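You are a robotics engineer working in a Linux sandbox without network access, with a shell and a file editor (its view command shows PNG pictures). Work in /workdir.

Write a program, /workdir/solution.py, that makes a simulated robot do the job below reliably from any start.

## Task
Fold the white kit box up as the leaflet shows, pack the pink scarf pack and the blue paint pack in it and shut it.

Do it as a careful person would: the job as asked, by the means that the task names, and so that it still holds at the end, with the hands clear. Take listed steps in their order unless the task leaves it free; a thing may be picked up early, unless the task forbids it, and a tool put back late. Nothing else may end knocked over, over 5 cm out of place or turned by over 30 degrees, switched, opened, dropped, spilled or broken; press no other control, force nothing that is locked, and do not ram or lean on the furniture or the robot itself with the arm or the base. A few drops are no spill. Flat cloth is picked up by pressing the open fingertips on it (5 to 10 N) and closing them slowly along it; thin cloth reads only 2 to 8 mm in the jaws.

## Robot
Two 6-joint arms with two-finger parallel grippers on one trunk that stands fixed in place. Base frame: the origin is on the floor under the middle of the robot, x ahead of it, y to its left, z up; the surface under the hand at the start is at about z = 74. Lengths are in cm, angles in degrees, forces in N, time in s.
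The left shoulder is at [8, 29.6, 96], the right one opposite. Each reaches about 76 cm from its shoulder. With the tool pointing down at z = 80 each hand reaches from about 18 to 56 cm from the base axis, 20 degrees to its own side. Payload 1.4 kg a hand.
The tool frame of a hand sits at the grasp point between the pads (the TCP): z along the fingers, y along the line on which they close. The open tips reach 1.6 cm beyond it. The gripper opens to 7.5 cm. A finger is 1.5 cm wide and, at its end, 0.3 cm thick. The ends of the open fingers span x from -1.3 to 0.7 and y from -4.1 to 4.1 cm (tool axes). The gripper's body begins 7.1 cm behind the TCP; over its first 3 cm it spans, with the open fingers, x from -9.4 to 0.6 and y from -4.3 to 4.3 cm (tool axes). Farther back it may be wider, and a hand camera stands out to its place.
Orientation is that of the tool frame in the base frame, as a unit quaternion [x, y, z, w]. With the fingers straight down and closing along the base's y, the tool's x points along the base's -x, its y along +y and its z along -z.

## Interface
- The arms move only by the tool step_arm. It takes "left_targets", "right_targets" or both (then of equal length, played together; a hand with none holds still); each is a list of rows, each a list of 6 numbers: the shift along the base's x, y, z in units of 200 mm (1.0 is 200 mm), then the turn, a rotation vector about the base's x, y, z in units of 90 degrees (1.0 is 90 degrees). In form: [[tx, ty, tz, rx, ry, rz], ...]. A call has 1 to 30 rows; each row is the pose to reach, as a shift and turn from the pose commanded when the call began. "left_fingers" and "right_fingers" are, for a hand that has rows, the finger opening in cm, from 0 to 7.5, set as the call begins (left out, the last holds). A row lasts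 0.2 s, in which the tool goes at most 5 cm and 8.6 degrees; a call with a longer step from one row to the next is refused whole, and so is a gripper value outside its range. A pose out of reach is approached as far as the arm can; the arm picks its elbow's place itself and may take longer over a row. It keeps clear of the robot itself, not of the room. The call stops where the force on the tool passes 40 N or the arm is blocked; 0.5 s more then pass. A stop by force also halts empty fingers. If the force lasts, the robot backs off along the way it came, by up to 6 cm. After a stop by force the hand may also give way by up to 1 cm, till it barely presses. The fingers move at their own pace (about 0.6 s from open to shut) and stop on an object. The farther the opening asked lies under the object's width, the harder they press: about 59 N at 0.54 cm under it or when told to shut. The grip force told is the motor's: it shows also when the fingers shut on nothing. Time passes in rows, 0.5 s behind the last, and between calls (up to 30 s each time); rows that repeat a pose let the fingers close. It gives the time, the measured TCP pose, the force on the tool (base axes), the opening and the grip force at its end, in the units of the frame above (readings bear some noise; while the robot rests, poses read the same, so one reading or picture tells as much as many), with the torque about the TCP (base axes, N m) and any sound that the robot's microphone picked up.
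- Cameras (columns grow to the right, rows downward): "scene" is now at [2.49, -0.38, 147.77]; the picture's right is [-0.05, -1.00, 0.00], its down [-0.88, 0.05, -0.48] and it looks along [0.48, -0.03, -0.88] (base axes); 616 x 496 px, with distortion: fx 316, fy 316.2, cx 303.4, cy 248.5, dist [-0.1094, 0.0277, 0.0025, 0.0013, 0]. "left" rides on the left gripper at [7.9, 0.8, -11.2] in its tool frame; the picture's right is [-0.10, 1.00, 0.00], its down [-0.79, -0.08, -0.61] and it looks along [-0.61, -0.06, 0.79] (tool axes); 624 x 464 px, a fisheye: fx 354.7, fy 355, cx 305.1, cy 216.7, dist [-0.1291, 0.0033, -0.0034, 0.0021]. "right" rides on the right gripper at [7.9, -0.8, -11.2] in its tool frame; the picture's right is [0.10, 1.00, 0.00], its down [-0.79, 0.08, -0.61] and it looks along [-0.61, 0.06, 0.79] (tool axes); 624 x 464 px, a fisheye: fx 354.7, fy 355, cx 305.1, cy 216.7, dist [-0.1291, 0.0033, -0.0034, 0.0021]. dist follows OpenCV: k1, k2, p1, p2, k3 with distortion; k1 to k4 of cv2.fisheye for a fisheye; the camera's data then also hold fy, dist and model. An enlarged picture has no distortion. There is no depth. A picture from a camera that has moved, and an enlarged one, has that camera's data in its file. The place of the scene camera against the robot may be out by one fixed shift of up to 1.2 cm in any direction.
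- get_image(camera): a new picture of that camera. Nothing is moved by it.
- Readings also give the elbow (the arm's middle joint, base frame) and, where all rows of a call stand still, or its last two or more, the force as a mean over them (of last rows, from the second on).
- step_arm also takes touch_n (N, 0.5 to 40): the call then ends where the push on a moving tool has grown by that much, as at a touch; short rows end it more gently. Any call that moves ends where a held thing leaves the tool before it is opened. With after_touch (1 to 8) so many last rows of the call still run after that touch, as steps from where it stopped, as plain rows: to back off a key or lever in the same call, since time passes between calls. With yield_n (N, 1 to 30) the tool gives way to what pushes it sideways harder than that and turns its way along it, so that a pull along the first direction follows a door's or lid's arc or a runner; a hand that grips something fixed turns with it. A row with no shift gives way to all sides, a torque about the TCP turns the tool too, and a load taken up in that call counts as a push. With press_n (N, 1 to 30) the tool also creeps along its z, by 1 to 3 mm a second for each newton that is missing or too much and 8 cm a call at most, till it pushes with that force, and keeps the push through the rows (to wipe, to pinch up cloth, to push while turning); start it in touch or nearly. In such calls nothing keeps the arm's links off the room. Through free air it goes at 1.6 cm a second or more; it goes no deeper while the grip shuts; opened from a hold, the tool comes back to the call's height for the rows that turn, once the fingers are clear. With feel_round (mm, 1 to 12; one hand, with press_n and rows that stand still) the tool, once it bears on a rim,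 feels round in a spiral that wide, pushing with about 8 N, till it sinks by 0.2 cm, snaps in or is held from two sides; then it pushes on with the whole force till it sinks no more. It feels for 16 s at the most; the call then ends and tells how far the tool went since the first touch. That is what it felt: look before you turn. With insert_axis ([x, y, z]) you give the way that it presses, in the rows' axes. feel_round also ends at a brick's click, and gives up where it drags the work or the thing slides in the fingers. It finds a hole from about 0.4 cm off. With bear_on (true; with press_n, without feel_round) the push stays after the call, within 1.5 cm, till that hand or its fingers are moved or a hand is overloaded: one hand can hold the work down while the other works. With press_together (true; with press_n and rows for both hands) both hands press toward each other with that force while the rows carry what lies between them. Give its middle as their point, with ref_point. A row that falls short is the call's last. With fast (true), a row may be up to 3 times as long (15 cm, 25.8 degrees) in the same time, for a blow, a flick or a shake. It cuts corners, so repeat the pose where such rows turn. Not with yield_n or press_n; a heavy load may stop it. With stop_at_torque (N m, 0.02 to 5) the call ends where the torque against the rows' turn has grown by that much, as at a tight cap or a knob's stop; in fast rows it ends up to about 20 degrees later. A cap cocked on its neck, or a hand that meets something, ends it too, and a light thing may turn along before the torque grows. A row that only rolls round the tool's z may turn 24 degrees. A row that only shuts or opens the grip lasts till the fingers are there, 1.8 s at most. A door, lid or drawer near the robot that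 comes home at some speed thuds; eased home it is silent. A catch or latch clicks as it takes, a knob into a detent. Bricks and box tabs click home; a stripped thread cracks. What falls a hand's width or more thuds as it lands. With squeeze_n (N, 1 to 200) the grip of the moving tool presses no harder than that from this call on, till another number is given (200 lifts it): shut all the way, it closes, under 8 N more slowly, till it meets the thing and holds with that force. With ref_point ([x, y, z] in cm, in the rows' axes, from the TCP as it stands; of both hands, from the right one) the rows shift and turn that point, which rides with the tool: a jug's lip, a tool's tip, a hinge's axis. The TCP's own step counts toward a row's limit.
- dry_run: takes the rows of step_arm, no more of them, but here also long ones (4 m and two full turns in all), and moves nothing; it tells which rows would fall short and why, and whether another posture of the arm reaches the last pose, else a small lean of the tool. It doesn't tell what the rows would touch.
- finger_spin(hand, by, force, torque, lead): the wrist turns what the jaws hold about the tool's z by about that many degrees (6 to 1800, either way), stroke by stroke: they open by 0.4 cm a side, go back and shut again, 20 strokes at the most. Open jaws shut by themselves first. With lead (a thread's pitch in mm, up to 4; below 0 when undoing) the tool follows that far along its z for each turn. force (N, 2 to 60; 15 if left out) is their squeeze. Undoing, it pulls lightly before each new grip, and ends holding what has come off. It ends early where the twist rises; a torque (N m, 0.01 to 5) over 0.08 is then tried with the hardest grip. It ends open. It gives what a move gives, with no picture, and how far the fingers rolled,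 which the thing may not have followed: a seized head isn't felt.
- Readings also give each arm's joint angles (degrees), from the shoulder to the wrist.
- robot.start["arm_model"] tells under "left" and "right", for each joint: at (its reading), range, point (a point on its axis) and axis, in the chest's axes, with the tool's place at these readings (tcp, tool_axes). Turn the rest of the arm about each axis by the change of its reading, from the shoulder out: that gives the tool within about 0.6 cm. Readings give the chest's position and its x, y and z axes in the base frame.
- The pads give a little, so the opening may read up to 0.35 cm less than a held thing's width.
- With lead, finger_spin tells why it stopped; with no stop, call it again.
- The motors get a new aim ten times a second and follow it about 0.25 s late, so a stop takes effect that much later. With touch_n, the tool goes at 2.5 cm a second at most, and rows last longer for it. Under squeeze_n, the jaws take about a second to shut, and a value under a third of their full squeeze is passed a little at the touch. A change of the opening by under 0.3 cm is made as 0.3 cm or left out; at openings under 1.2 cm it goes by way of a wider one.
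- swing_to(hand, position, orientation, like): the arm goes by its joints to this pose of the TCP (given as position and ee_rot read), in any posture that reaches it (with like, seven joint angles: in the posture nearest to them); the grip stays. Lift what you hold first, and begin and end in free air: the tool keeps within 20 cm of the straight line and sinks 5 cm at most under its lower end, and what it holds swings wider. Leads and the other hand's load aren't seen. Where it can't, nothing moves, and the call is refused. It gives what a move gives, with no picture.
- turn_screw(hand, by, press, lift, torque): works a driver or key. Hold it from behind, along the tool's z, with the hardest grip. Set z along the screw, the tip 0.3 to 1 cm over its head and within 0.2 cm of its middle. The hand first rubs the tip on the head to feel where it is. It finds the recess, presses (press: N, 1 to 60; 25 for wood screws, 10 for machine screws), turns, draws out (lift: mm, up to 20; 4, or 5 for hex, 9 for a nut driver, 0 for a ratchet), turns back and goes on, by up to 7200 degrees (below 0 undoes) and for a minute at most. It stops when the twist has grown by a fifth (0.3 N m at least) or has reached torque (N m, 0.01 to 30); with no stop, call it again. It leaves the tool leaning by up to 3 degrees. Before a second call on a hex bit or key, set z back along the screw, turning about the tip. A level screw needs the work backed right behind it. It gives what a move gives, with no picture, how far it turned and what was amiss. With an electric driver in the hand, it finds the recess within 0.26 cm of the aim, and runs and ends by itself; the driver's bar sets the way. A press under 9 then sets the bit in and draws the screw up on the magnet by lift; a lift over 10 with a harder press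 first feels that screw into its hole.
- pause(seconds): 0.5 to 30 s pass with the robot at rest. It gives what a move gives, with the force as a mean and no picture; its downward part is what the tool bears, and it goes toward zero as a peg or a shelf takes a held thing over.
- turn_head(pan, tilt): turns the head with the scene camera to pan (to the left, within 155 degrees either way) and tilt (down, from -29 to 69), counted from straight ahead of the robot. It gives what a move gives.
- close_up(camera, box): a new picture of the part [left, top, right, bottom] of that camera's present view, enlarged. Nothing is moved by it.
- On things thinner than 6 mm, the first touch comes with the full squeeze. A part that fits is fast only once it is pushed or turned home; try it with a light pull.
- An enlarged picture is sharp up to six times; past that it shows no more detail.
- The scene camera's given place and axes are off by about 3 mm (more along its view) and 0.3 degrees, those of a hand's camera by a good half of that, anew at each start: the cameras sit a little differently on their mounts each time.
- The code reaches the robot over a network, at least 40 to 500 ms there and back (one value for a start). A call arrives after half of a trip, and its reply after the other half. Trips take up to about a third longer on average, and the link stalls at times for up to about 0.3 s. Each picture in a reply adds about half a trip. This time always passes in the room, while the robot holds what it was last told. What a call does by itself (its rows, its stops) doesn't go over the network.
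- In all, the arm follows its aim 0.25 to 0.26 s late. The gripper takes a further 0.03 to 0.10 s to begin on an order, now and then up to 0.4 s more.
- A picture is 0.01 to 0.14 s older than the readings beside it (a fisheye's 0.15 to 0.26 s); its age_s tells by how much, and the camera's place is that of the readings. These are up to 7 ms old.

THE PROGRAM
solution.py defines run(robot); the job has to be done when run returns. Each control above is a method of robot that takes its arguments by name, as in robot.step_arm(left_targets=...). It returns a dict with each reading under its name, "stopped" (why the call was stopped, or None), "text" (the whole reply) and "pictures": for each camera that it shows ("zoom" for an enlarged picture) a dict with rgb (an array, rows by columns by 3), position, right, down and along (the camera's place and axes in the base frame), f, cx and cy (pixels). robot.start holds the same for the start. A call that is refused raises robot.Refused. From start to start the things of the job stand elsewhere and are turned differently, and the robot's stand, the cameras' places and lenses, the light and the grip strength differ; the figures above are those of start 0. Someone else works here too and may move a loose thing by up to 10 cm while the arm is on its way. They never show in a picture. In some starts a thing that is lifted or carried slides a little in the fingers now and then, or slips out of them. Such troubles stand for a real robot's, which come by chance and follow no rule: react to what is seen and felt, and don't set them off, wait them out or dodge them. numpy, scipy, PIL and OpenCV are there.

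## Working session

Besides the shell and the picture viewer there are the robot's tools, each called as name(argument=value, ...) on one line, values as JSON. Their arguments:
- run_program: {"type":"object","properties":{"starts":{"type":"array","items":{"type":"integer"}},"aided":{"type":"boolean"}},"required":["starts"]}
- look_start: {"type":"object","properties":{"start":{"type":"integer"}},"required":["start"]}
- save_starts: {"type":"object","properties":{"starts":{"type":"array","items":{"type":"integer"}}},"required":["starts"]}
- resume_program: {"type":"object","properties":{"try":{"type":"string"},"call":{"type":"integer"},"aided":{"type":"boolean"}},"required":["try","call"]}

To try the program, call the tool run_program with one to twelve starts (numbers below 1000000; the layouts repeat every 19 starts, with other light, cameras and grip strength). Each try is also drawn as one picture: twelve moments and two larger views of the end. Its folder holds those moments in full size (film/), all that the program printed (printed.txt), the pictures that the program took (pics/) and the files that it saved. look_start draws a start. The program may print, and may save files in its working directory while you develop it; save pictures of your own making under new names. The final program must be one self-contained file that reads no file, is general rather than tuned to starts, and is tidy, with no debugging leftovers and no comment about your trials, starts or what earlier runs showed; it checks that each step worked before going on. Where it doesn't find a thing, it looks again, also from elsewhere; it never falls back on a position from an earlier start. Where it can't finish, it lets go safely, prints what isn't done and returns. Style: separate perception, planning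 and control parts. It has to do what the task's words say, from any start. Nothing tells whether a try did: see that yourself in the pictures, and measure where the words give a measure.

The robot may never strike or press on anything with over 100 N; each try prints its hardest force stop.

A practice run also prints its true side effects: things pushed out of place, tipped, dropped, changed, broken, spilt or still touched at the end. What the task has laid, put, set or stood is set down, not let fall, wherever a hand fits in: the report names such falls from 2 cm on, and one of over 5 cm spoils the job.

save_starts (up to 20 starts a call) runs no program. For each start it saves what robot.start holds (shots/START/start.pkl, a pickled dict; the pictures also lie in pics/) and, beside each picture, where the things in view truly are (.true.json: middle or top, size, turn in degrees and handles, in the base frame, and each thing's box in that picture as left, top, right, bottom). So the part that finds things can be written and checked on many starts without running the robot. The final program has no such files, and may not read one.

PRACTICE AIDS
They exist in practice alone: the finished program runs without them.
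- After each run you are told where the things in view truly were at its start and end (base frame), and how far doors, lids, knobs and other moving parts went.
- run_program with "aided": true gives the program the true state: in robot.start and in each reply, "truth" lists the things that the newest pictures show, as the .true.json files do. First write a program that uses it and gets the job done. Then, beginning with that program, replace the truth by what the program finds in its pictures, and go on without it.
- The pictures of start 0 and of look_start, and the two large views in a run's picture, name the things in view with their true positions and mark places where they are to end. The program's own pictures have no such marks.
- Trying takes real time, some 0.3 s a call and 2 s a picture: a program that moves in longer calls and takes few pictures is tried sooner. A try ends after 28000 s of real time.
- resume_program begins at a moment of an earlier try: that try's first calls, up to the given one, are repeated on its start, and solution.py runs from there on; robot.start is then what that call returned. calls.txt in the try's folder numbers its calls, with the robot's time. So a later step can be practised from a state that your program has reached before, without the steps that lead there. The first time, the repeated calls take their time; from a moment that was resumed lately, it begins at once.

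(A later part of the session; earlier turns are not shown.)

```bash
cd /workdir; cat src/5_steps.py | head -520
```

```text
# ============================================================================= steps of the job

Progress = namedtuple('Progress', 'box locked packed tries')


def leaning(lean, flip, pitch):
    """Tool axes that close along u, with the fingers tipped toward u by lean."""
    return rot(-Y, lean) @ down(-90 * flip, pitch)


def spring_back(angle):
    """Where a crease comes to rest after it has been bent this far."""
    return .67 * angle - 11


def spare_box(ways, box, without=()):
    """Makes those ways dearer in which the hand would brush raised parts of the box."""
    points = box.local(box.rim(1.2, without))
    for way in ways:
        tcp, axes = stacked(way.poses)
        way.cost += 12 * max(0, .5 - hand_gap(tcp + axes @ TIP, axes, way.opening, points).min())
    return ways


class Step:
    """A piece of the job: its ways, its motions, what should come of it and what has to be measured after it."""
    pack = None

    def roles(self, scene, box, hand):
        """For each part that the other hand plays: its ways, and the key poses of the step that go with it."""
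        return []

    def outcome(self, progress):
        return progress._replace(box=progress.box.folded(self.folds(progress.box)))

    def folds(self, box):
        return {}

    def doubts(self, box):
        return []


class HeldStep(Step):
    """A step during which the other hand holds the blank down with its shut fingertips."""

    def roles(self, scene, box, hand):
        ways, points = [], np.r_[box.rim(1.2), scene.loose_points()]
        angles = np.array(list(itertools.product((-15, 0, 15, 30, 42), range(-45, 46, 15), range(-105, 106, 30))))
        costs = .3 * (abs(angles[:, 0] - 10) + abs(angles[:, 1])) + .04 * abs(angles[:, 2])
        for spot in self.spots(box):
            point = np.r_[spot, CARD]
            tip = box.world(point)
            axes = down(atan(*(tip - shoulder(hand))[1::-1]), angles[:, 0], angles[:, 1]) @ rot(Z, angles[:, 2])
            tips, near = np.tile(tip, (len(axes), 1)), points[norm(points - tip) < 18]
            gap = np.minimum(hand_gap(tips, axes, 0, near), hand_gap(tips + 3 * Z, axes, 0, near))
            usable = (gap > .5) & (scene.ease(hand, tips + 8 * Z - axes @ TIP, axes) > FAIR)
            ways += [Way(hand, [Pose(point, box.axes.T @ axes[k])], costs[k] + 8 * max(0, 1.5 - gap[k]), point)
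                     for k in np.flatnonzero(usable)]
        return [(ways, slice(None))]

    def hold(self, holder, spot):
        holder.approach(raised(spot, 8), 0)
        holder.go([raised(spot, .8), raised(spot, -.25)], step=2)
        holder.go(Pose(holder.tip(), spot.axes, -14 * Z), step=1)

    def perform(self, eyes, way):
        box, spot = eyes.scene.box, way.helpers[0].poses[0]
        holder, hand = Hand(eyes, OTHER[way.hand], box), Hand(eyes, way.hand, box)
        self.hold(holder, spot)
        self.work(hand, way, box)
        hand.park()
        holder.go([spot, raised(spot, 8)], step=2)


# -------------------------------------------------------------------- panels that lie on the table

class Straddle:
    """Poses of a hand whose fingers stand on both sides of a crease and close across it."""

    def __init__(self, hinge, away, length, flip, pitch, shift):
        self.length, self.flip, self.pitch, self.out, self.along = length, flip, pitch, heading(away), heading(away - 90)
        self.origin, self.upright = np.r_[hinge, 0] - shift * flip * self.along, down(away - 90 * flip, pitch)
        self.corner = max(.7 * sin(pitch), -1.3 * sin(pitch))        # how far a tipped finger's corner hangs down

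    def pose(self, out, up, roll=0., push=0., opening=0.):
        """The inner fingertip so far out from the crease and so high, the hand rolled inward and pushing down."""
        return Pose(self.origin + out * self.out + (up + self.corner) * Z, rot(self.along, roll) @ self.upright,
                    -push * Z, TIP - self.flip * opening / 2 * Y)

    def feet(self):
        return [self.origin - 2 * self.out, self.origin + (self.length + 1.5) * self.out]

    def seat(self, hand, angle, inset, squeeze, push):
        """Sets one fingertip inside the crease and draws the other along the table against the panel's edge."""
        span = self.length * cos(angle) + inset
        opening = min(7.4, span + 1)
        hand.approach(self.pose(-inset - .2, 7, opening=opening), opening)
        hand.go(self.pose(-inset - .2, 1.2, opening=opening), step=2.5)
        hand.go(self.pose(-inset - .2, 0, opening=opening), step=.5, wait=1)
        hand.go(centred(self.pose(-inset - .2, .2, -1, push, opening)), step=1.2)
        hand.go(centred(self.pose(-inset, .2, -1, push, span + .1)), 0, squeeze_n=squeeze, wait=7)

    def pinch(self, hand, angle, inset):
        """Takes a raised panel upright between the fingers; gives the fingertips' distance from the crease."""
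        radius = max(self.length * (1 - sin(angle)), self.length / 2)
        if angle > 45:
            astride = self.pose(radius * cos(angle), radius * sin(angle))
            hand.approach(raised(astride, 5), 4.5)
            hand.go(astride, step=2)
            hand.go(self.pose(0, .2 + radius, 0, 2), 0, squeeze_n=50, wait=5)
        else:
            self.seat(hand, angle, inset, 10, 8)
            rise = radius / (1 - sin(angle))
            hand.go([self.pose(self.length / 2 * cos(a), .2 + rise * (sin(a) - sin(angle)), 0, 2)
                     for a in np.linspace(angle, 90, 4)[1:]], 0, squeeze_n=50, wait=3)
        hand.expect_grip(.1, .8)
        return radius


class CreaseStep(Step):
    """A step on the crease of a side, the inner wall, the flap or a wing."""
    LENGTHS = {'side': 4.98, 'wall': 4.83, 'flap': 4.17, 'wing': 4.17}
    SHIFTS = {'side': (0, -3, 3), 'wall': (1.8,), 'flap': (0, -3, 3), 'wing': (0, -1.5, 1.5)}

    def __init__(self, name):
        self.name, self.kind = name, name.split()[-1]

    def ways(self, scene, box):
        ways, panel = [], PANELS[self.name]
        for flip, pitch, shift in itertools.product((1, -1), range(-15, 31, 5), self.SHIFTS[self.kind]):
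            straddle = Straddle(panel.hinge, panel.away, self.LENGTHS[self.kind], flip, pitch, shift)
            ways += [Way(hand, self.key_poses(straddle), .6 * abs(pitch) + abs(shift), straddle.feet(), straddle=straddle)
                     for hand in SIGN]
        return spare_box(ways, box, carried_by('wall top' if self.kind == 'wall' else self.name))

    def angle(self, box):
        return curl(box) if self.kind == 'wall' else box[self.name]

    def doubts(self, box):
        return [front_angles([0], range(0, 90, 2)) if self.kind == 'wall' else angles_of(self.name)]


class Lift(CreaseStep):
    """Prises a panel off the table: the hand holds it by its edge and rolls over the inner fingertip."""
    ROLL, PUSH = 48, 18

    def __str__(self):
        return f'lift the {self.name}'

    def key_poses(self, straddle):
        return [straddle.pose(*place, opening=7.4) for place in ((-1.6, .2), (-1.6, 7), (-1.4, .2, self.ROLL, 15))]

    def folds(self, box):
        return front_angles([0], [30])[0] if self.kind == 'wall' else {self.name: 30}

    def perform(self, eyes, way):
        hand, straddle = Hand(eyes, way.hand, eyes.scene.box), way.straddle
        inset = 1.6 if self.kind == 'wall' else 1.4
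        straddle.seat(hand, self.angle(hand.frame), inset, 14, self.PUSH)
        opening = hand.opening()
        out = (hand.tip() - straddle.origin) @ straddle.out - opening / 2
        risen = opening < inset + straddle.length * cos(48)        # the squeeze alone has lifted it
        top = 0 if risen else self.ROLL
        hand.go([straddle.pose(out, .2, roll, self.PUSH, opening - roll / 80) for roll in np.linspace(0, top, 5)[1:]],
                step=10, swing=25, fast=True)
        hand.go(straddle.pose(out, .3, top, 4, hand.opening()))
        hand.go(straddle.pose(out, .5, top, 0, 7.4), 7.4, wait=1)
        hand.go([straddle.pose(out - .5, 3, .8 * top, 0, 7.4), straddle.pose(out - 1, 7, 0, 0, 7.4)])


class Overfold(CreaseStep):
    """Pinches a lifted panel and bends it past upright, so that it springs back less."""

    def __init__(self, name, beyond):
        super().__init__(name)
        self.beyond = beyond

    def __str__(self):
        return f'fold the {self.name} up'

    def key_poses(self, straddle):
        return [straddle.pose(-.6, .2, opening=6), straddle.pose(-.6, 7, opening=6), self.arc(straddle, 2.5, self.beyond)]

    def arc(self, straddle, radius, roll):
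        return straddle.pose(-radius * sin(roll), CARD / 2 + radius * cos(roll), roll, 2)

    def folds(self, box):
        return {self.name: spring_back(90 + self.beyond)}

    def perform(self, eyes, way):
        hand, straddle = Hand(eyes, way.hand, eyes.scene.box), way.straddle
        radius = straddle.pinch(hand, self.angle(hand.frame), .4)
        arc = [self.arc(straddle, radius, roll) for roll in np.linspace(0, self.beyond, 8)]
        hand.go(arc)
        hand.dwell()
        hand.go(arc[::-1])
        hand.grip(2.5)
        hand.go(straddle.pose(.2, 8))


class FoldAstride(CreaseStep):
    """Bends a standing panel far over onto its neighbour, which one fingertip holds down."""
    INSET, PUSH = 4.6, 18

    def __init__(self, name):
        super().__init__(name)
        # A side's ears meet the front and back walls on the way, so it takes more force and goes less far.
        self.top, self.radius, self.firm = (149, 3.3, 1) if self.kind == 'side' else (156, 2.9, 0)

    def __str__(self):
        return f'crease the {self.name}'

    def stance(self, straddle, angle):
        """Roll and opening with which the outer finger bears on the panel at this angle."""
        def across(radius, angle):
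            return radius * heading(angle) + CARD / 2 * heading(angle - 90) + [self.INSET, -CARD / 2, 0]

        tip = across(self.radius, max(angle, 122))
        roll = atan(tip[1], tip[0])
        if angle >= 122:
            return roll, norm(tip)
        roll = np.interp(angle, (68, 122), (4, roll))
        return roll, across(straddle.length, angle) @ heading(roll)

    def key_poses(self, straddle):
        return [straddle.pose(-self.INSET, .25, 8, 0, 7), straddle.pose(-self.INSET, 7, 4, 0, 7),
                self.bearing(straddle, 135, self.firm)]

    def bearing(self, straddle, angle, firm):
        roll, opening = self.stance(straddle, angle)
        return pushing(straddle.pose(-self.INSET, .25, roll, 0, opening), -(self.PUSH + 4 * firm) * Z - 6 * firm * straddle.out)

    def folds(self, box):
        return {self.name: 87}

    def perform(self, eyes, way):
        hand, straddle, start = Hand(eyes, way.hand, eyes.scene.box), way.straddle, self.angle(eyes.scene.box)
        roll, opening = self.stance(straddle, start)
        opening = min(7.4, opening + .8)
        hand.approach(straddle.pose(-self.INSET, 7, roll / 2, 0, opening), opening)
        hand.go(straddle.pose(-self.INSET, 1.2, roll, 0, opening), step=2)
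        hand.go(straddle.pose(-self.INSET, .1, roll, 0, opening), step=.5, wait=1)
        hand.go(straddle.pose(-self.INSET, .25, roll, self.PUSH, opening), step=1.2)
        for angle in np.linspace(start, self.top, int((self.top - start) / 12) + 2)[1:]:
            firm = self.firm * np.interp(angle, (130, self.top), (0, 1))
            hand.go(self.bearing(straddle, angle, firm), self.stance(straddle, angle)[1] - .1, step=1.5, squeeze_n=25 + 15 * firm)
        hand.dwell()
        for angle in np.linspace(self.top, 88, 4)[1:]:
            roll, opening = self.stance(straddle, angle)
            hand.go(straddle.pose(-self.INSET, .25, roll, self.PUSH / 2, opening), opening + .3)
        hand.go(straddle.pose(-self.INSET, .5, roll, 0, opening + 1), opening + 1)
        hand.go(straddle.pose(-self.INSET, 7, roll / 2, 0, opening + 1))


# ----------------------------------------------------------------------------------------- ears

class FoldEar(HeldStep):
    """Pinches an ear of a raised side from above and swings it inward."""

    def __init__(self, name, top):
        self.name, self.top, self.side = name, top, PANELS[name].parent
        self.corner = np.array([PANELS[name].hinge[0], PANELS[self.side].hinge[1], CARD / 2])

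    def __str__(self):
        return f'fold the {self.name} in' if self.top < 130 else f'crease the {self.name}'

    def pose(self, flip, pitch, angle, wall):
        (front, side, _), (radius, height) = np.sign(self.corner), (3.4, 2.4) if flip > 0 else (4.4, 2.8)
        lean, bearing = rot(X, side * (wall - 90)), 90 - 90 * front - front * side * angle
        return Pose(self.corner + lean @ (radius * heading(bearing) + height * Z), lean @ down(bearing + 90 - 90 * flip, pitch))

    def swing(self, flip, pitch, start, wall, count):
        """Poses that take the ear in and, with it, the side upright."""
        return [self.pose(flip, pitch, angle, np.interp(angle, (0, 90), (wall, 90)))
                for angle in np.linspace(start, self.top, count)]

    def ways(self, scene, box):
        ways, wall = [], min(box[self.side] + 4, 90)
        for flip, pitch, lead in itertools.product((1, -1), (-15, 0, 15, 30), (0, 20, 40)):
            start = box[self.name] + lead
            if (flip > 0 or pitch >= 0) and start < self.top - 20:
                rest = max(spring_back(self.top) + 3, start)
                astride = self.pose(flip, pitch, start, wall)._replace(point=self.pose(flip, pitch, start - lead / 2, wall).point)
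                poses = [astride, raised(astride, 4.5), *self.swing(flip, pitch, start, wall, 4),
                         raised(self.pose(flip, pitch, rest, wall), 4.5)]
                ways += [Way(hand, poses, .2 * abs(pitch) + .3 * lead + 4 * (flip < 0), opening=4,
                             flip=flip, pitch=pitch, lead=lead, rest=rest, wall=wall) for hand in SIGN]
        return ways

    def spots(self, box):
        spots = list(itertools.product((-1, 2), (-2, 2))) + list(itertools.product((-26, -21, -16), (-6, 0, 6)))
        if self.corner[0] < 0 and box['front wall'] + curl(box) < 5:
            spots += list(itertools.product((12, 16), (-6, 0, 6)))
        return [spot for spot in spots if norm(self.corner[:2] - spot) > 12]

    def folds(self, box):
        return {self.name: spring_back(self.top)}

    def doubts(self, box):
        return [angles_of(self.name)]

    def work(self, hand, way, box):
        start, wall, stance = box[self.name] + way.lead, way.wall, (way.flip, way.pitch)
        hand.approach(way.poses[1], 4 + way.lead / 13)
        hand.go(way.poses[0], step=2)
        hand.go(self.pose(*stance, start, wall), 0, squeeze_n=40, wait=6)
        hand.expect_grip(.1, .8)
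        hand.go(self.swing(*stance, start, wall, 10))
        hand.dwell(8 if self.top > 130 else 1)
        hand.go([self.pose(*stance, angle, wall) for angle in np.linspace(self.top, way.rest, 5)])
        hand.grip(3)
        hand.go(way.poses[-1])


# ----------------------------------------------------------------------------------- front wall

def ridge(wall):
    """The middle of the front wall's upper crease."""
    return np.array([HALF_DEPTH, 0, CARD / 2]) + WALL * rising(wall)


class FrontStep(HeldStep):
    """A step on the front wall, with the base held down."""

    def spots(self, box):
        return list(itertools.product((0, -2, -4), (-5, -2, 2, 5)))

    def ways(self, scene, box):
        ways = []
        for flip, pitch, shift in itertools.product((1, -1), range(-10, 26, 5), self.SHIFTS):
            straddle = Straddle(ridge(0)[:2], 0, 5.5, flip, pitch, shift)
            ways += [Way(hand, self.key_poses(straddle, box), .8 * abs(pitch) + abs(shift - 1.8), self.feet(straddle),
                         straddle=straddle) for hand in SIGN]
        return ways

    def pose(self, straddle, point, roll, force=NO_FORCE, opening=0.):
        return pushing(straddle.pose(point[0] - straddle.origin[0], point[2], roll, 0, opening), force)

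    def doubts(self, box):
        return [front_states()]


class RaiseFront(FrontStep):
    """Sweeps the front wall up by its far edge, takes it by the strip that will be its top and bends it there."""
    SHIFTS = (1.8,)
    OPENING, LIFTED = 3., 38

    def __str__(self):
        return 'raise the front wall'

    def feet(self, straddle):
        return straddle.feet()

    def sweep(self, straddle, wall, depth, effort=0., gap=0., flat=False):
        """The outer finger behind the wall, reaching so deep past its far edge."""
        lean, radius = np.interp(wall, (0, 25, 68, 90), (-5 if flat else -27, -27, -27, 0)), WALL + straddle.length - depth
        point = ridge(0) - WALL * X + radius * rising(wall) + CARD / 2 * rising(wall - 90) + gap * X
        force = (np.interp(wall, (0, 15), (0, CREASE)) / radius * rising(wall + 90)
                 - np.interp(wall, (12, 38, 60), (7, 5, 0)) * rising(wall))
        return self.pose(straddle, point, lean, effort * force, -self.OPENING)

    def pinched(self, straddle, wall, roll, effort=0.):
        return self.pose(straddle, ridge(wall) + .25 * rising(90 + roll), roll, effort * CREASE / WALL * rising(wall + 90))

    def key_poses(self, straddle, box):
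        return [self.sweep(straddle, 0, 0, 1), raised(self.sweep(straddle, 0, 0, gap=.9), 5), self.sweep(straddle, 60, 0),
                self.pinched(straddle, 90, 0, 1), self.pinched(straddle, 8, 15, -1), drawn_back(self.pinched(straddle, 45, 15), 6)]

    def folds(self, box):
        return front_angles([38], [50])[0]

    def prise(self, hand, straddle, start, flat):
        """Lifts the far edge, a flat one by friction alone, and tells whether it has stayed on the finger."""
        beside = self.sweep(straddle, start, 0, 0, .9, flat)
        hand.go([raised(beside, 3), raised(beside, 1)], step=2.5)
        hand.go(beside, step=.5, wait=1)
        if start < 2:
            hand.go(pushing(beside, -4 * Z), step=1)
            hand.go(pushing(self.sweep(straddle, 0, 0, flat=flat), -7 * X - 3 * Z), step=.7, wait=1)
        hand.go([self.sweep(straddle, wall, 0, 1, 0, flat) for wall in np.linspace(start, self.LIFTED, 5)[1:]], step=1.5, wait=1)
        return hand.borne(self.sweep(straddle, self.LIFTED, 0, 1)) > .35

    def work(self, hand, way, box):
        straddle, edge = way.straddle, ridge(box['front wall']) + way.straddle.length * rising(box['front wall'] + curl(box))
        start = np.clip(atan(edge[2] - 2.2, edge[0] - HALF_DEPTH), 0, self.LIFTED - 6)
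        flat = edge[2] < 1.8
        hand.approach(raised(self.sweep(straddle, start, 0, 0, .9, flat), 4), self.OPENING)
        for _ in range(5):                       # once lifted, the edge stays up enough for the finger to get under it
            held = self.prise(hand, straddle, start, flat)
            if held and not flat:
                break
            flat = not held
            hand.go(self.sweep(straddle, self.LIFTED - 6, 0, gap=2.5), step=3)
        else:
            raise Retry('the edge slips off the finger')
        hand.go([self.sweep(straddle, wall, np.interp(wall, (55, 90), (0, 5)), 1)
                 for wall in np.linspace(self.LIFTED, 90, 9)[1:]], step=1.2)
        hand.sink_to(self.sweep(straddle, 90, 5.25, .8))
        hand.go(self.pinched(straddle, 90, 0, .8), 0, squeeze_n=40, wait=6)
        hand.expect_grip(.1, .6)
        hand.go([self.pinched(straddle, *stage) for stage in ((70, 5, .3), (50, 10, -.3), (30, 15, -.6), (10, 15, -.7))], step=1.2)
        hand.dwell(4)
        hand.go([self.pinched(straddle, wall, 15) for wall in (25, 45)], step=1.5)
        hand.grip(4.5)
        hand.go(drawn_back(self.pinched(straddle, 45, 15), 6))


class RollFront(FrontStep):
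    """Rolls the inner wall over the ears and clamps it there, while the other hand presses its tabs home."""
    SHIFTS = (1.8,)
    RADIUS, PUSH = 4.2, 9

    def __str__(self):
        return 'roll the front wall over'

    def feet(self, straddle):
        return [np.zeros(3), HALF_DEPTH * X]

    def touch(self, straddle, wall, slope, effort=0., gap=0., opening=6.):
        """The inner fingertip on the inner wall, which points this far round from u."""
        normal = rising(slope - 90)
        point = (ridge(wall) + WALL_TOP * rising(min(slope, wall + 90)) + (self.RADIUS - WALL_TOP) * rising(slope)
                 + (CARD / 2 + gap) * normal)
        force = np.interp(slope, (160, 200), (0, 3)) * rising(slope) - np.interp(slope, (110, 160, 195), (2.5, 5, self.PUSH)) * normal
        return self.pose(straddle, point, np.interp(slope, (100, 170), (-18, 0)), effort * force, opening + .3)

    def behind(self, straddle, wall, opening, gap=0., force=NO_FORCE):
        """The outer fingertip on the front wall's outer face, the inner one higher."""
        return self.pose(straddle, ridge(wall) + [CARD / 2 + gap, 0, -1.1], -20, force, -opening)

    def clamp(self, straddle, height, lean=0.):
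        return self.pose(straddle, np.array([7.8, 0, height]), lean)

    def start(self, straddle, box):
        wall = box['front wall']
        return self.touch(straddle, wall, wall + curl(box), gap=1.2) if curl(box) < 75 else self.behind(straddle, wall, 7.4, .6)

    def key_poses(self, straddle, box):
        start = self.start(straddle, box)
        return [start, raised(start, 4), self.touch(straddle, 90, 180), self.clamp(straddle, 9), self.clamp(straddle, 2.2)]

    def folds(self, box):
        return LOCKED

    def stand_up(self, hand, straddle, box):
        """Brings the front wall upright: by the inner wall while that stands up, else by its outer face."""
        wall, start = box['front wall'], self.start(straddle, box)
        slope = wall + curl(box)
        if curl(box) < 75:
            upright = slope + 92 - wall
            hand.approach(raised(start, 4), 6)
            hand.go([start, self.touch(straddle, wall, slope)], step=2)
            hand.go([self.touch(straddle, wall + (90 - wall) * k, slope + (upright - slope) * k, k) for k in (.3, .6, 1)]
                    + [self.touch(straddle, 90, angle, 1) for angle in np.linspace(upright, 195, 5)[1:]], step=1.5)
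        else:
            hand.approach(raised(start, 4), 7.4)
            hand.go(start, step=2)
            hand.go([self.behind(straddle, angle, 7.4, 0, -2 * X) for angle in np.linspace(wall, 90, 4)[1:]], step=1.5)
            hand.go(self.behind(straddle, 90, 4.4, 0, -2 * X), 4.4, wait=2)

    def work(self, hand, way, box):
        straddle = way.straddle
        self.stand_up(hand, straddle, box)
        for slope, spare in ((205, .8), (218, .6), (230, .3), (242, 0)):
            opening = 8.6 + spare - self.touch(straddle, 90, slope).point[0]
            hand.go(self.touch(straddle, 90, slope, 1, opening=opening), opening, step=1, squeeze_n=12)
        height = hand.tip()[2] - straddle.corner
        for squeeze, rise, lean, wait in ((12, 0, 0, 4), (30, 0, 0, 3), (200, .2, -3, 3)) + ((200, .5, -9, 4), (200, .2, 0, 4)) * 3:
            hand.go(self.clamp(straddle, height + rise, lean), 0, squeeze_n=squeeze, wait=wait)
            if hand.opening() < 1.1 and squeeze > 30:
                break
        hand.expect_grip(.5, 1.2)
        hand.go(self.clamp(straddle, height), 0)
        for push in (10, 16, 21, 26, 30):
            if hand.arms.clicks() < TABS:
                hand.go(pushing(self.clamp(straddle, height), 3 * X - push * Z), 0, squeeze_n=10, step=1, wait=2)
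        hand.go(self.clamp(straddle, hand.tip()[2]), 0, step=1)
        hand.go(self.clamp(straddle, hand.tip()[2]), 5, wait=3)
        hand.go(self.clamp(straddle, 9))


class LockFront(Step):
    """Presses the top of the rolled front wall till its tabs click into the base."""

    def __str__(self):
        return "press the front wall's tabs home"

    def ways(self, scene, box):
        ways = []
        for hand, v, sideways, yaw, pitch in itertools.product(SIGN, (0, -3, 3), (0, -10, 10), range(0, 360, 30), (0, 10)):
            top = Pose(np.array([7.7, v, 5.65]), rot(X, sideways) @ down(yaw, pitch))
            ways.append(Way(hand, [top, raised(top, 4), pushing(top, -15 * Z)],
                            .3 * abs(v) + .3 * abs(sideways) + .4 * pitch + 7 * abs(sin(yaw)), top.point, 0))
        return ways

    def outcome(self, progress):
        return progress._replace(box=progress.box.folded(LOCKED), locked=True)

    def doubts(self, box):
        return [front_states()]

    def perform(self, eyes, way):
        hand, (top, above, _) = Hand(eyes, way.hand, eyes.scene.box), way.poses
        hand.approach(above, 0)
        hand.go(raised(top, -.6), step=1, wait=1)
        for push in (6, 13, 20, 27, 33):
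            if eyes.arms.clicks() < TABS:
                hand.go(pushing(raised(top, -.4), -push * Z), step=1, wait=1)
        hand.go([top, above], step=1.5)


# ---------------------------------------------------------------------------------------- packs

class PutPack(Step):
    """Takes a pack by its long sides and sets it down in the box."""
    SLOTS = ((-3.4, 0, 90), (2.8, 0, 90), (-.4, -3.3, 0), (-.4, 3.3, 0))
    HEIGHT = 6.5
```

```bash
cd /workdir; cat src/5_steps.py | tail -n +520
```

```text
    def __init__(self, name):
        self.pack = name

    def __str__(self):
        return f'pack the {self.pack}'

    def grasp(self, pack, flip, pitch, offset):
        return in_world(pack, Pose(offset * heading(flip) + (pack.floor + .45 + .7 * sin(abs(pitch))) * Z, down(flip, pitch)))

    def grasps(self, scene, box):
        """The grasps (hand, flip, pitch, offset) with which the pack can be taken where it lies."""
        pack, grasps = scene.packs[self.pack], []
        points = np.r_[box.rim(1.), scene.loose_points(self.pack)]
        for hand, *grasp in itertools.product(SIGN, (0, 180), range(-10, 36, 5), (0, -2.5, 2.5)):
            pose = self.grasp(pack, *grasp)
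            tcp, axes = stacked([pose, raised(pose, self.HEIGHT)])
            if scene.ease(hand, tcp, axes).min() > 5 and hand_gap(pose.point, pose.axes, pack.size[1] + 1.6, points) > .2:
                grasps.append((hand, *grasp))
        return grasps

    def ways(self, scene, box):
        ways, others = [], [pack for name, pack in scene.packed.items() if name != self.pack]
        points = np.concatenate([box.local(box.rim(1.))] + [pack.rim() - TABLE * Z for pack in others])
        opening = PACK_SIZES[self.pack][1] + 1.1
        for (hand, flip, pitch, offset), (u, v, yaw), half_turn in itertools.product(
                self.grasps(scene, scene.box), self.SLOTS, (0, 180)):
            slot = Pack(self.pack, u, v, yaw + half_turn, CARD)
            pose = raised(self.grasp(slot, flip, pitch, offset), -TABLE)
            if all(packs_apart(slot, other) for other in others) and hand_gap(pose.point, pose.axes, opening, points) > .2:
                ways.append(Way(hand, [pose, raised(pose, self.HEIGHT)], .25 * abs(pitch) + 2 * abs(offset), slot.origin,
                                opening, grasp=(flip, pitch, offset)))
        return ways

    def outcome(self, progress):
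        return progress._replace(packed=progress.packed | {self.pack})

    def perform(self, eyes, way):
        scene, table = eyes.scene, Placed(0, 0, 0)
        pack, hand = scene.packs[self.pack], Hand(eyes, way.hand, table)
        grasp, width = raised(self.grasp(pack, *way.grasp), -TABLE), pack.size[1]
        hand.travel(raised(grasp, self.HEIGHT), 7.4 if pack.floor == 0 else width + 1.6)
        eyes.check_pack(way.hand, pack)
        hand.go(grasp, step=2)
        hand.go(grasp, 0, squeeze_n=10, wait=7)
        hand.expect_grip(width - .8, width + .5)
        scene.carried = pack
        try:
            hand.go(raised(grasp, self.HEIGHT), step=2)
            hand.frame = scene.box
            hand.approach(way.poses[1], None)
            hand.expect_grip(width - .8, width + .5)
            hand.go(way.poses[0], step=1.5)
        except Retry:
            if hand.opening() > width - .8:
                hand.frame = table
                hand.travel(raised(grasp, self.HEIGHT))
                hand.go(grasp, step=1.5)
            raise
        finally:
            scene.carried = None
        hand.grip(way.opening)
        hand.go(raised(way.poses[0], self.HEIGHT), step=2)


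class DrawPack(Step):
    """Draws a pack that cannot be grasped to a better place, with shut fingertips pressed on it."""

    def __init__(self, name):
        self.pack = name

    def __str__(self):
        return f'draw the {self.pack} nearer'

    def ways(self, scene, box):
        return []


# ------------------------------------------------------------------------------------------ lid

def on_lid(wall, lid, along, inside=0.):
    """The point so far along the lid from its crease and so far in from its middle plane."""
    slope = 180 - wall - lid
    return (np.array([-HALF_DEPTH, 0, CARD / 2]) + WALL * rising(180 - wall) + along * rising(slope)
            + inside * rising(slope - 90))


class Fork:
    """Poses of a hand astride the locked front wall; leaning outward, its inner finger is a ramp for the flap."""

    def __init__(self, flip, pitch, v):
        self.flip, self.pitch, self.v = flip, pitch, v

    def clamp(self, force=NO_FORCE):
        return Pose(np.array([7.81, self.v, 3.4]), leaning(0, self.flip, self.pitch), force)

    def opening(self, lean):
        return (1.05 + .9 * sin(lean)) / cos(lean)

    def ramp(self, lean, force=NO_FORCE):
        axes = leaning(-lean, self.flip, self.pitch)
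        return Pose(np.array([7.35, self.v, 5.36]) - .9 * rising(90 - lean), axes, force,
                    TIP - self.flip * self.opening(lean) / 2 * Y)

    def take(self, hand):
        hand.approach(raised(self.clamp(), 5), 3.2)
        hand.go(self.clamp(), step=2)
        hand.grip(0, 50, 6)
        hand.expect_grip(.5, 1.4)
        hand.go(self.clamp(-6 * Z), step=1)


class LidStep(Step):
    """A step on the lid, with the other hand on the front wall."""

    def ways(self, scene, box):
        return [Way(hand, self.key_poses(box, flip, pitch, v), .5 * abs(pitch) + .5 * abs(v), self.feet(v), 1,
                    flip=flip, pitch=pitch, v=v)
                for hand, flip, pitch, v in itertools.product(SIGN, (1, -1), (-10, 0, 10, 20, 30), (0, -3, 3))]

    def roles(self, scene, box, hand):
        forks = [Fork(*setting) for setting in itertools.product((1, -1), (-10, 0, 10, 20), (0, -2, 2, -4, 4))]
        ways = [Way(hand, self.fork_poses(fork), .7 * abs(fork.pitch) + .5 * abs(fork.v), 8 * X, 2, fork=fork) for fork in forks]
        return [(spare_box(ways, box, carried_by('front wall') + carried_by('back wall') + FRONT_EARS), slice(None))]

    def doubts(self, box):
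        return [[{'back wall': wall, 'lid': lid} for wall in range(0, 96, 5) for lid in range(-4, 97, 5)], angles_of('flap')]


class RaiseLid(LidStep):
    """Lifts the lid by its flap, so that a finger fits behind it."""
    TOP = 66

    def __str__(self):
        return 'raise the lid'

    def feet(self, v):
        return [np.zeros(3)]

    def carry(self, flip, pitch, v, angle, pull=0.):
        axes = leaning(-.22 * angle, flip, pitch)
        return Pose(on_lid(.6 * angle, .4 * angle, LID) + v * Y - 1.5 * axes[:, 2], axes, pull * rising(180 - .9 * angle))

    def key_poses(self, box, flip, pitch, v):
        poses = [self.carry(flip, pitch, v, angle) for angle in (0, 24, self.TOP)]
        return [poses[0], raised(poses[0], 5), raised(poses[1], 5), poses[2]]

    def fork_poses(self, fork):
        return [raised(fork.clamp(), 5)] + [fork.clamp()] * 3

    def folds(self, box):
        return {'back wall': 14, 'lid': 2}

    def perform(self, eyes, way):
        box, fork = eyes.scene.box, way.helpers[0].fork
        holder, hand = Hand(eyes, OTHER[way.hand], box), Hand(eyes, way.hand, box)

        def carry(angle, pull=0.):
            return self.carry(way.flip, way.pitch, way.v, angle, pull)

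        start = box['back wall'] + box['lid']
        astride = Pose(on_lid(box['back wall'], box['lid'], LID) + [-.65, way.v, 1.55], carry(0).axes)
        fork.take(holder)
        hand.approach(raised(astride, 5.3), 4)
        hand.go(astride, step=2)
        hand.go(carry(start), 0, squeeze_n=30, wait=6)
        hand.expect_grip(.1, .8)
        hand.go([carry(angle, 3) for angle in np.linspace(start, self.TOP, 7)[1:]], step=2)
        hand.dwell()
        hand.go([carry(angle) for angle in np.linspace(self.TOP, 24, 5)[1:]], step=2)
        hand.grip(3)
        hand.go(drawn_back(carry(24), 5), step=2)
        hand.park()
        holder.go(fork.clamp(), 3, wait=2)
        holder.go(raised(fork.clamp(), 5))


class ShutLid(LidStep):
    """Swings the lid over from behind, while the other hand guides the flap in behind the front wall."""
    SWING = ((52, 18), (60, 22), (68, 24), (78, 26), (88, 28), (90, 30))

    def __str__(self):
        return 'shut the lid'

    def feet(self, v):
        return [np.zeros(3), 7 * X]

    def hook(self, flip, pitch, v, wall, lid, lean, depth, gap=0.):
        """Shut fingers laid behind the lid's far crease, reaching so deep past it."""
        axes = leaning(lean, flip, pitch)
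        return Pose(on_lid(wall, lid, LID + .1, -.1) + v * Y + depth * rising(lean - 90) - (.7 + gap) * rising(lean), axes)

    def push(self, flip, pitch, v, wall, lid, force=0.):
        return Pose(on_lid(wall, lid, 11, -.35) + v * Y, leaning(28, flip, pitch), force * rising(90 - wall - lid))

    def key_poses(self, box, flip, pitch, v):
        wall, lid = box['back wall'], box['lid']
        return ([self.hook(flip, pitch, v, wall, lid, 12, depth, 2) for depth in (-6, 3.2)]
                + [self.hook(flip, pitch, v, 44, 14, 28, 4.2)]
                + [self.push(flip, pitch, v, *angles) for angles in ((68, 24), (90, 30), (90, 63), (90, 79), (90, 90))])

    def fork_poses(self, fork):
        return ([raised(fork.clamp(), 5)] + [fork.clamp()] * 4
                + [fork.ramp(45), fork.ramp(17), drawn_back(fork.ramp(24), 7)])

    def folds(self, box):
        return {'back wall': 89, 'lid': 92, 'flap': 88}

    def perform(self, eyes, way):
        box, fork, stance = eyes.scene.box, way.helpers[0].fork, (way.flip, way.pitch, way.v)
        guide, hand = Hand(eyes, OTHER[way.hand], box), Hand(eyes, way.hand, box)

        def together(lid, force, pose, opening=None, **options):
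            eyes.arms.move({hand.name: [self.push(*stance, 90, lid, force)], guide.name: [pose]}, {guide.name: opening},
                           box, swing=4, **options)

        wall, lid = box['back wall'], box['lid']
        fork.take(guide)
        hand.approach(self.hook(*stance, wall, lid, 12, -6, 2), 0)
        hand.go(self.hook(*stance, wall, lid, 12, 3.2, 2), step=2.5)
        hand.go(self.hook(*stance, wall, lid, 20, 3.2), step=1)
        hand.go([self.hook(*stance, wall + (44 - wall) * k, lid + (14 - lid) * k, 20 + 8 * k, 3.2 + k)
                 for k in (.25, .5, .75, 1)], step=1.5)
        hand.go([self.push(*stance, *angles, 1.3) for angles in self.SWING], step=1.5)
        guide.go(fork.clamp(), 1.5, wait=2)
        guide.go([fork.ramp(lean, -X) for lean in (10, 25)], fork.opening(25), step=1.5, swing=5)
        guide.go(fork.ramp(45, -X), fork.opening(45), step=1.5, swing=5)
        hand.go([self.push(*stance, 90, lid, 2) for lid in (40, 50, 62)], step=1.5)
        for lid, force, lean in ((63, 2, 30), (65, 2, 15), (72, 4, 17), (79, 4, 24)):
            together(lid, force, fork.ramp(lean, -3 * X), fork.opening(lean), step=1, wait=1, squeeze_n=10)
        together(84, 5, drawn_back(fork.ramp(24), 2.5), step=.5)
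        guide.go(drawn_back(fork.ramp(24), 7))
        hand.go(self.push(*stance, 90, 90, 10), step=1)
        hand.dwell()
        hand.go([self.push(*stance, 90, 90), raised(self.push(*stance, 90, 90), 6)], step=1)


# ------------------------------------------------------------------------------ sliding the box

class Slide(Step):
    """Slides the box to a place where the hands reach what comes next."""

    def __str__(self):
        return 'slide the box'

    def ways(self, scene, box):
        grips = []
        for (side, sign), u, yaw, pitch in itertools.product(SIDES.items(), (-4, 0, 4), (0, 180), (-15, 0, 15, 30)):
            lean = rot(X, sign * (box[f'{side} side'] - 90))
            if box[f'{side} side'] > 60:
                grips.append((Pose(np.array([u, sign * HALF_WIDTH, CARD / 2]) + 2.8 * lean[:, 2], lean @ down(yaw, pitch)),
                              .2 * abs(pitch) + .4 * abs(u), 3.5))
        if scene.locked:
            grips += [(Fork(flip, pitch, v).clamp(), .2 * abs(pitch) + .4 * abs(v), 3.5)
                      for flip, pitch, v in itertools.product((1, -1), (-15, 0, 15, 30), (-3, 0, 3))]
        ways = [Way(hand, [pose, raised(pose, 5)], cost, opening=opening) for pose, cost, opening in grips for hand in SIGN]
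        if not scene.packed:
            presses = [Way(hand, [pose, raised(pose, 7)], 12 + .3 * abs(pitch), pose.point, 7.4)
                       for hand, u, yaw, pitch in itertools.product(SIGN, (-4, 0), range(0, 360, 30), (0, 15))
                       for pose in [Pose(np.array([u, 0, CARD]), down(yaw, pitch))]]
            ways += [way for way in spare_box(presses, box) if way.cost < 17]
        return ways

    def way_to(self, scene, grips, place, least):
        """The best of these grips that can be kept all the way to the place."""
        box = scene.box
        path = np.linspace([box.x, box.y, box.yaw], place, 7)
        for grip, ease in zip(grips, scene.rate(grips, path).min(0)):
            tcp, axes = stacked([in_world(box.at(*stop), grip.poses[0]) for stop in path])
            if (ease >= least and abs(np.diff(scene.joints(grip.hand, tcp, axes), axis=0)).max() < 60
                    and hand_gap(tcp + axes @ TIP, axes, grip.opening, scene.loose_points()).min() > 1):
                grip.path = path
                return grip
        return None

    def perform(self, eyes, way):
        scene, grip, pressed = eyes.scene, way.poses[0], way.opening > 7
        hand, stops = Hand(eyes, way.hand, scene.box), [scene.box.at(*stop) for stop in way.path]
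        hand.approach(way.poses[1], way.opening)
        hand.go(grip, step=2)
        if pressed:
            hand.go(pushing(grip, -8 * Z), step=1)
            drag = 2.5 * unit(stops[-1].world(grip.point) - stops[0].world(grip.point))
            path = [pushing(in_world(stop, grip), drag - 8 * Z) for stop in stops]
        else:
            hand.grip(0, 40, 6)
            hand.expect_grip(.1, 1.4)
            path = [in_world(stop, raised(grip, .2)) for stop in stops]
        hand.frame = scene.box = stops[-1]
        eyes.arms.move({way.hand: path}, step=1.5, swing=3)
        hand.go(grip, step=1)
        hand.grip(way.opening)
        hand.go(way.poses[1])


# ====================================================================================== the job

def due_steps(progress):
    """The steps that may be done next, in the leaflet's order; none when the box is packed and shut."""
    box = progress.box

    def first_of(*stages):
        return next((steps for steps in stages if steps), [])

    def stand(name, least, beyond):
        overfold = Overfold(name, beyond)
        lifted = box[name] >= min(18 + 6 * progress.tries[str(overfold)], 30)
        return [] if box[name] >= least else [overfold if lifted else Lift(name)]

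    def short_of_square(step):
        """The step, if its crease is short of square; the oftener it has been tried, the less is asked."""
        return [step] if box[step.name] < 85 - progress.tries[str(step)] else []

    def square(name, least, beyond):
        return stand(name, least, beyond) or short_of_square(FoldAstride(name))

    def side(name):
        free = max(box[NAMES[k]] for k in carried_by(name)[1:]) < 30
        return square(name, 68, 48) if free else stand(name, 58, 48)

    def ears(end):
        steps = []
        for name in (f'{side} {end} ear' for side in SIDES):
            steps += [FoldEar(name, 114)] if box[name] < 45 else short_of_square(FoldEar(name, 150))
        return steps

    if not progress.locked:
        if box['front wall'] > 84 and curl(box) > 150:
            return [LockFront()]
        if box['front wall'] + curl(box) > 66:
            return [RollFront()]
        return first_of(side('right side') + side('left side'), ears('front') + ears('back'), [RaiseFront()])
    if box['back wall'] > 83 and box['back wall'] + box['lid'] > 174:
        return []
    if on_lid(box['back wall'], box['lid'], LID)[2] > 3.5 and len(progress.packed) == len(PACK_SIZES):
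        return [ShutLid()]
    return first_of(ears('back'), [PutPack(name) for name in PACK_SIZES if name not in progress.packed],
                    stand('flap', 52, 32) + square('right wing', 55, 32) + square('left wing', 55, 32), [RaiseLid()])


class Job:
    """Looks, chooses the next step, does it and looks again, till the box is shut."""
    TRIES = 9

    def __init__(self, robot):
        self.robot, self.scene = robot, Scene()
        self.arms = Arms(robot, self.scene)
        self.eyes = Eyes(self.arms)
        self.tries, self.last = Counter(), None

    def progress(self):
        return Progress(self.scene.box, self.scene.locked, frozenset(self.scene.packed), self.tries)

    def agenda(self, step):
        """This step and those that should follow, each with the box as it should be by then."""
        progress, agenda = self.progress(), []
        while step and len(agenda) < 12:
            agenda.append((step, progress.box))
            progress = step.outcome(progress)
            step = next(iter(due_steps(progress)), None)
        return agenda

    def plan(self, steps):
        """One of these steps with a way of doing it, or else a slide of the box that allows one."""
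        scene, slide = self.scene, Slide()
        options = [(GOOD, False), (GOOD, True), (FAIR, False), (FAIR, True)]
        if isinstance(self.last, Slide):
            options[1:3] = options[2:0:-1]
        for (least, sliding), step in itertools.product(options, steps):
            way = scene.better_place(self.agenda(step), slide, least) if sliding else scene.choose(step, scene.box, least)
            if way:
                return slide if sliding else step, way
        raise Trouble(f'no way was found to {steps[0]}')

    def clear_hands(self):
        """Takes both hands off the work, the higher one first."""
        hands = sorted(SIGN, key=lambda hand: -self.arms.pose(hand).point[2])
        for hand in hands * 2:
            try:
                self.arms.withdraw(hand)
            except (Retry, self.robot.Refused):
                continue
        return all(self.arms.parked.values())

    def prepare(self):
        for hand in SIGN:
            self.arms.park(hand)
        self.eyes.survey()
        for hand in SIGN:
            for _ in range(3):
                before = self.scene.box
                calibrated = self.eyes.calibrate(hand)
                self.eyes.look(before)
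                if calibrated and norm(self.scene.box.rim() - before.rim()).max() < .5:
                    break
            else:
                raise Trouble(f'the {hand} arm could not be calibrated')

    def attempt(self, step, way):
        """Does a step and measures what came of it."""
        scene, before, folds, failed = self.scene, self.scene.box, {}, False
        try:
            step.perform(self.eyes, way)
            folds = step.outcome(self.progress()).box.angles
            for hand in SIGN:
                self.arms.park(hand)
        except (Retry, self.robot.Refused) as reason:
            print(f'{step}: {reason}; looking again')
            failed = True
            if not self.clear_hands():
                raise Trouble('the hands could not be drawn back') from reason
        if not scene.locked and self.arms.clicks() >= TABS:
            scene.locked = True
            self.eyes.look(scene.box.folded(LOCKED))
        else:
            self.eyes.look(scene.box.folded(folds), step.doubts(scene.box))
        gains = [scene.box[name] - before[name] for name in step.folds(before)]
        if norm(scene.box.origin - before.origin) + .3 * abs(scene.box.yaw - before.yaw) > 2:
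            scene.failures.clear()
        elif failed or gains and sum(gains) < 1:
            scene.failures.append((str(step), way))

    def finish(self):
        while True:
            steps = due_steps(self.progress())
            if not steps:
                return
            if steps[0].pack or (self.last and self.last.pack):
                self.eyes.look_at_packs()
                steps = due_steps(self.progress())
            step, way = self.plan(steps)
            self.tries[str(step)] += 1
            if self.tries[str(step)] > self.TRIES * (1 + isinstance(step, Slide)):
                raise Trouble(f'could not {step}')
            self.attempt(step, way)
            self.last = step


def run(robot):
    job = Job(robot)
    try:
        job.prepare()
        job.finish()
        print('The box is folded, packed and shut.')
    except (Trouble, Retry, robot.Refused) as trouble:
        job.clear_hands()
        left = [str(step) for step, _ in job.agenda(due_steps(job.progress())[0])] if job.scene.box else ['the whole job']
        print(f'Stopped: {trouble}. Not done: {", ".join(left)}.')
```

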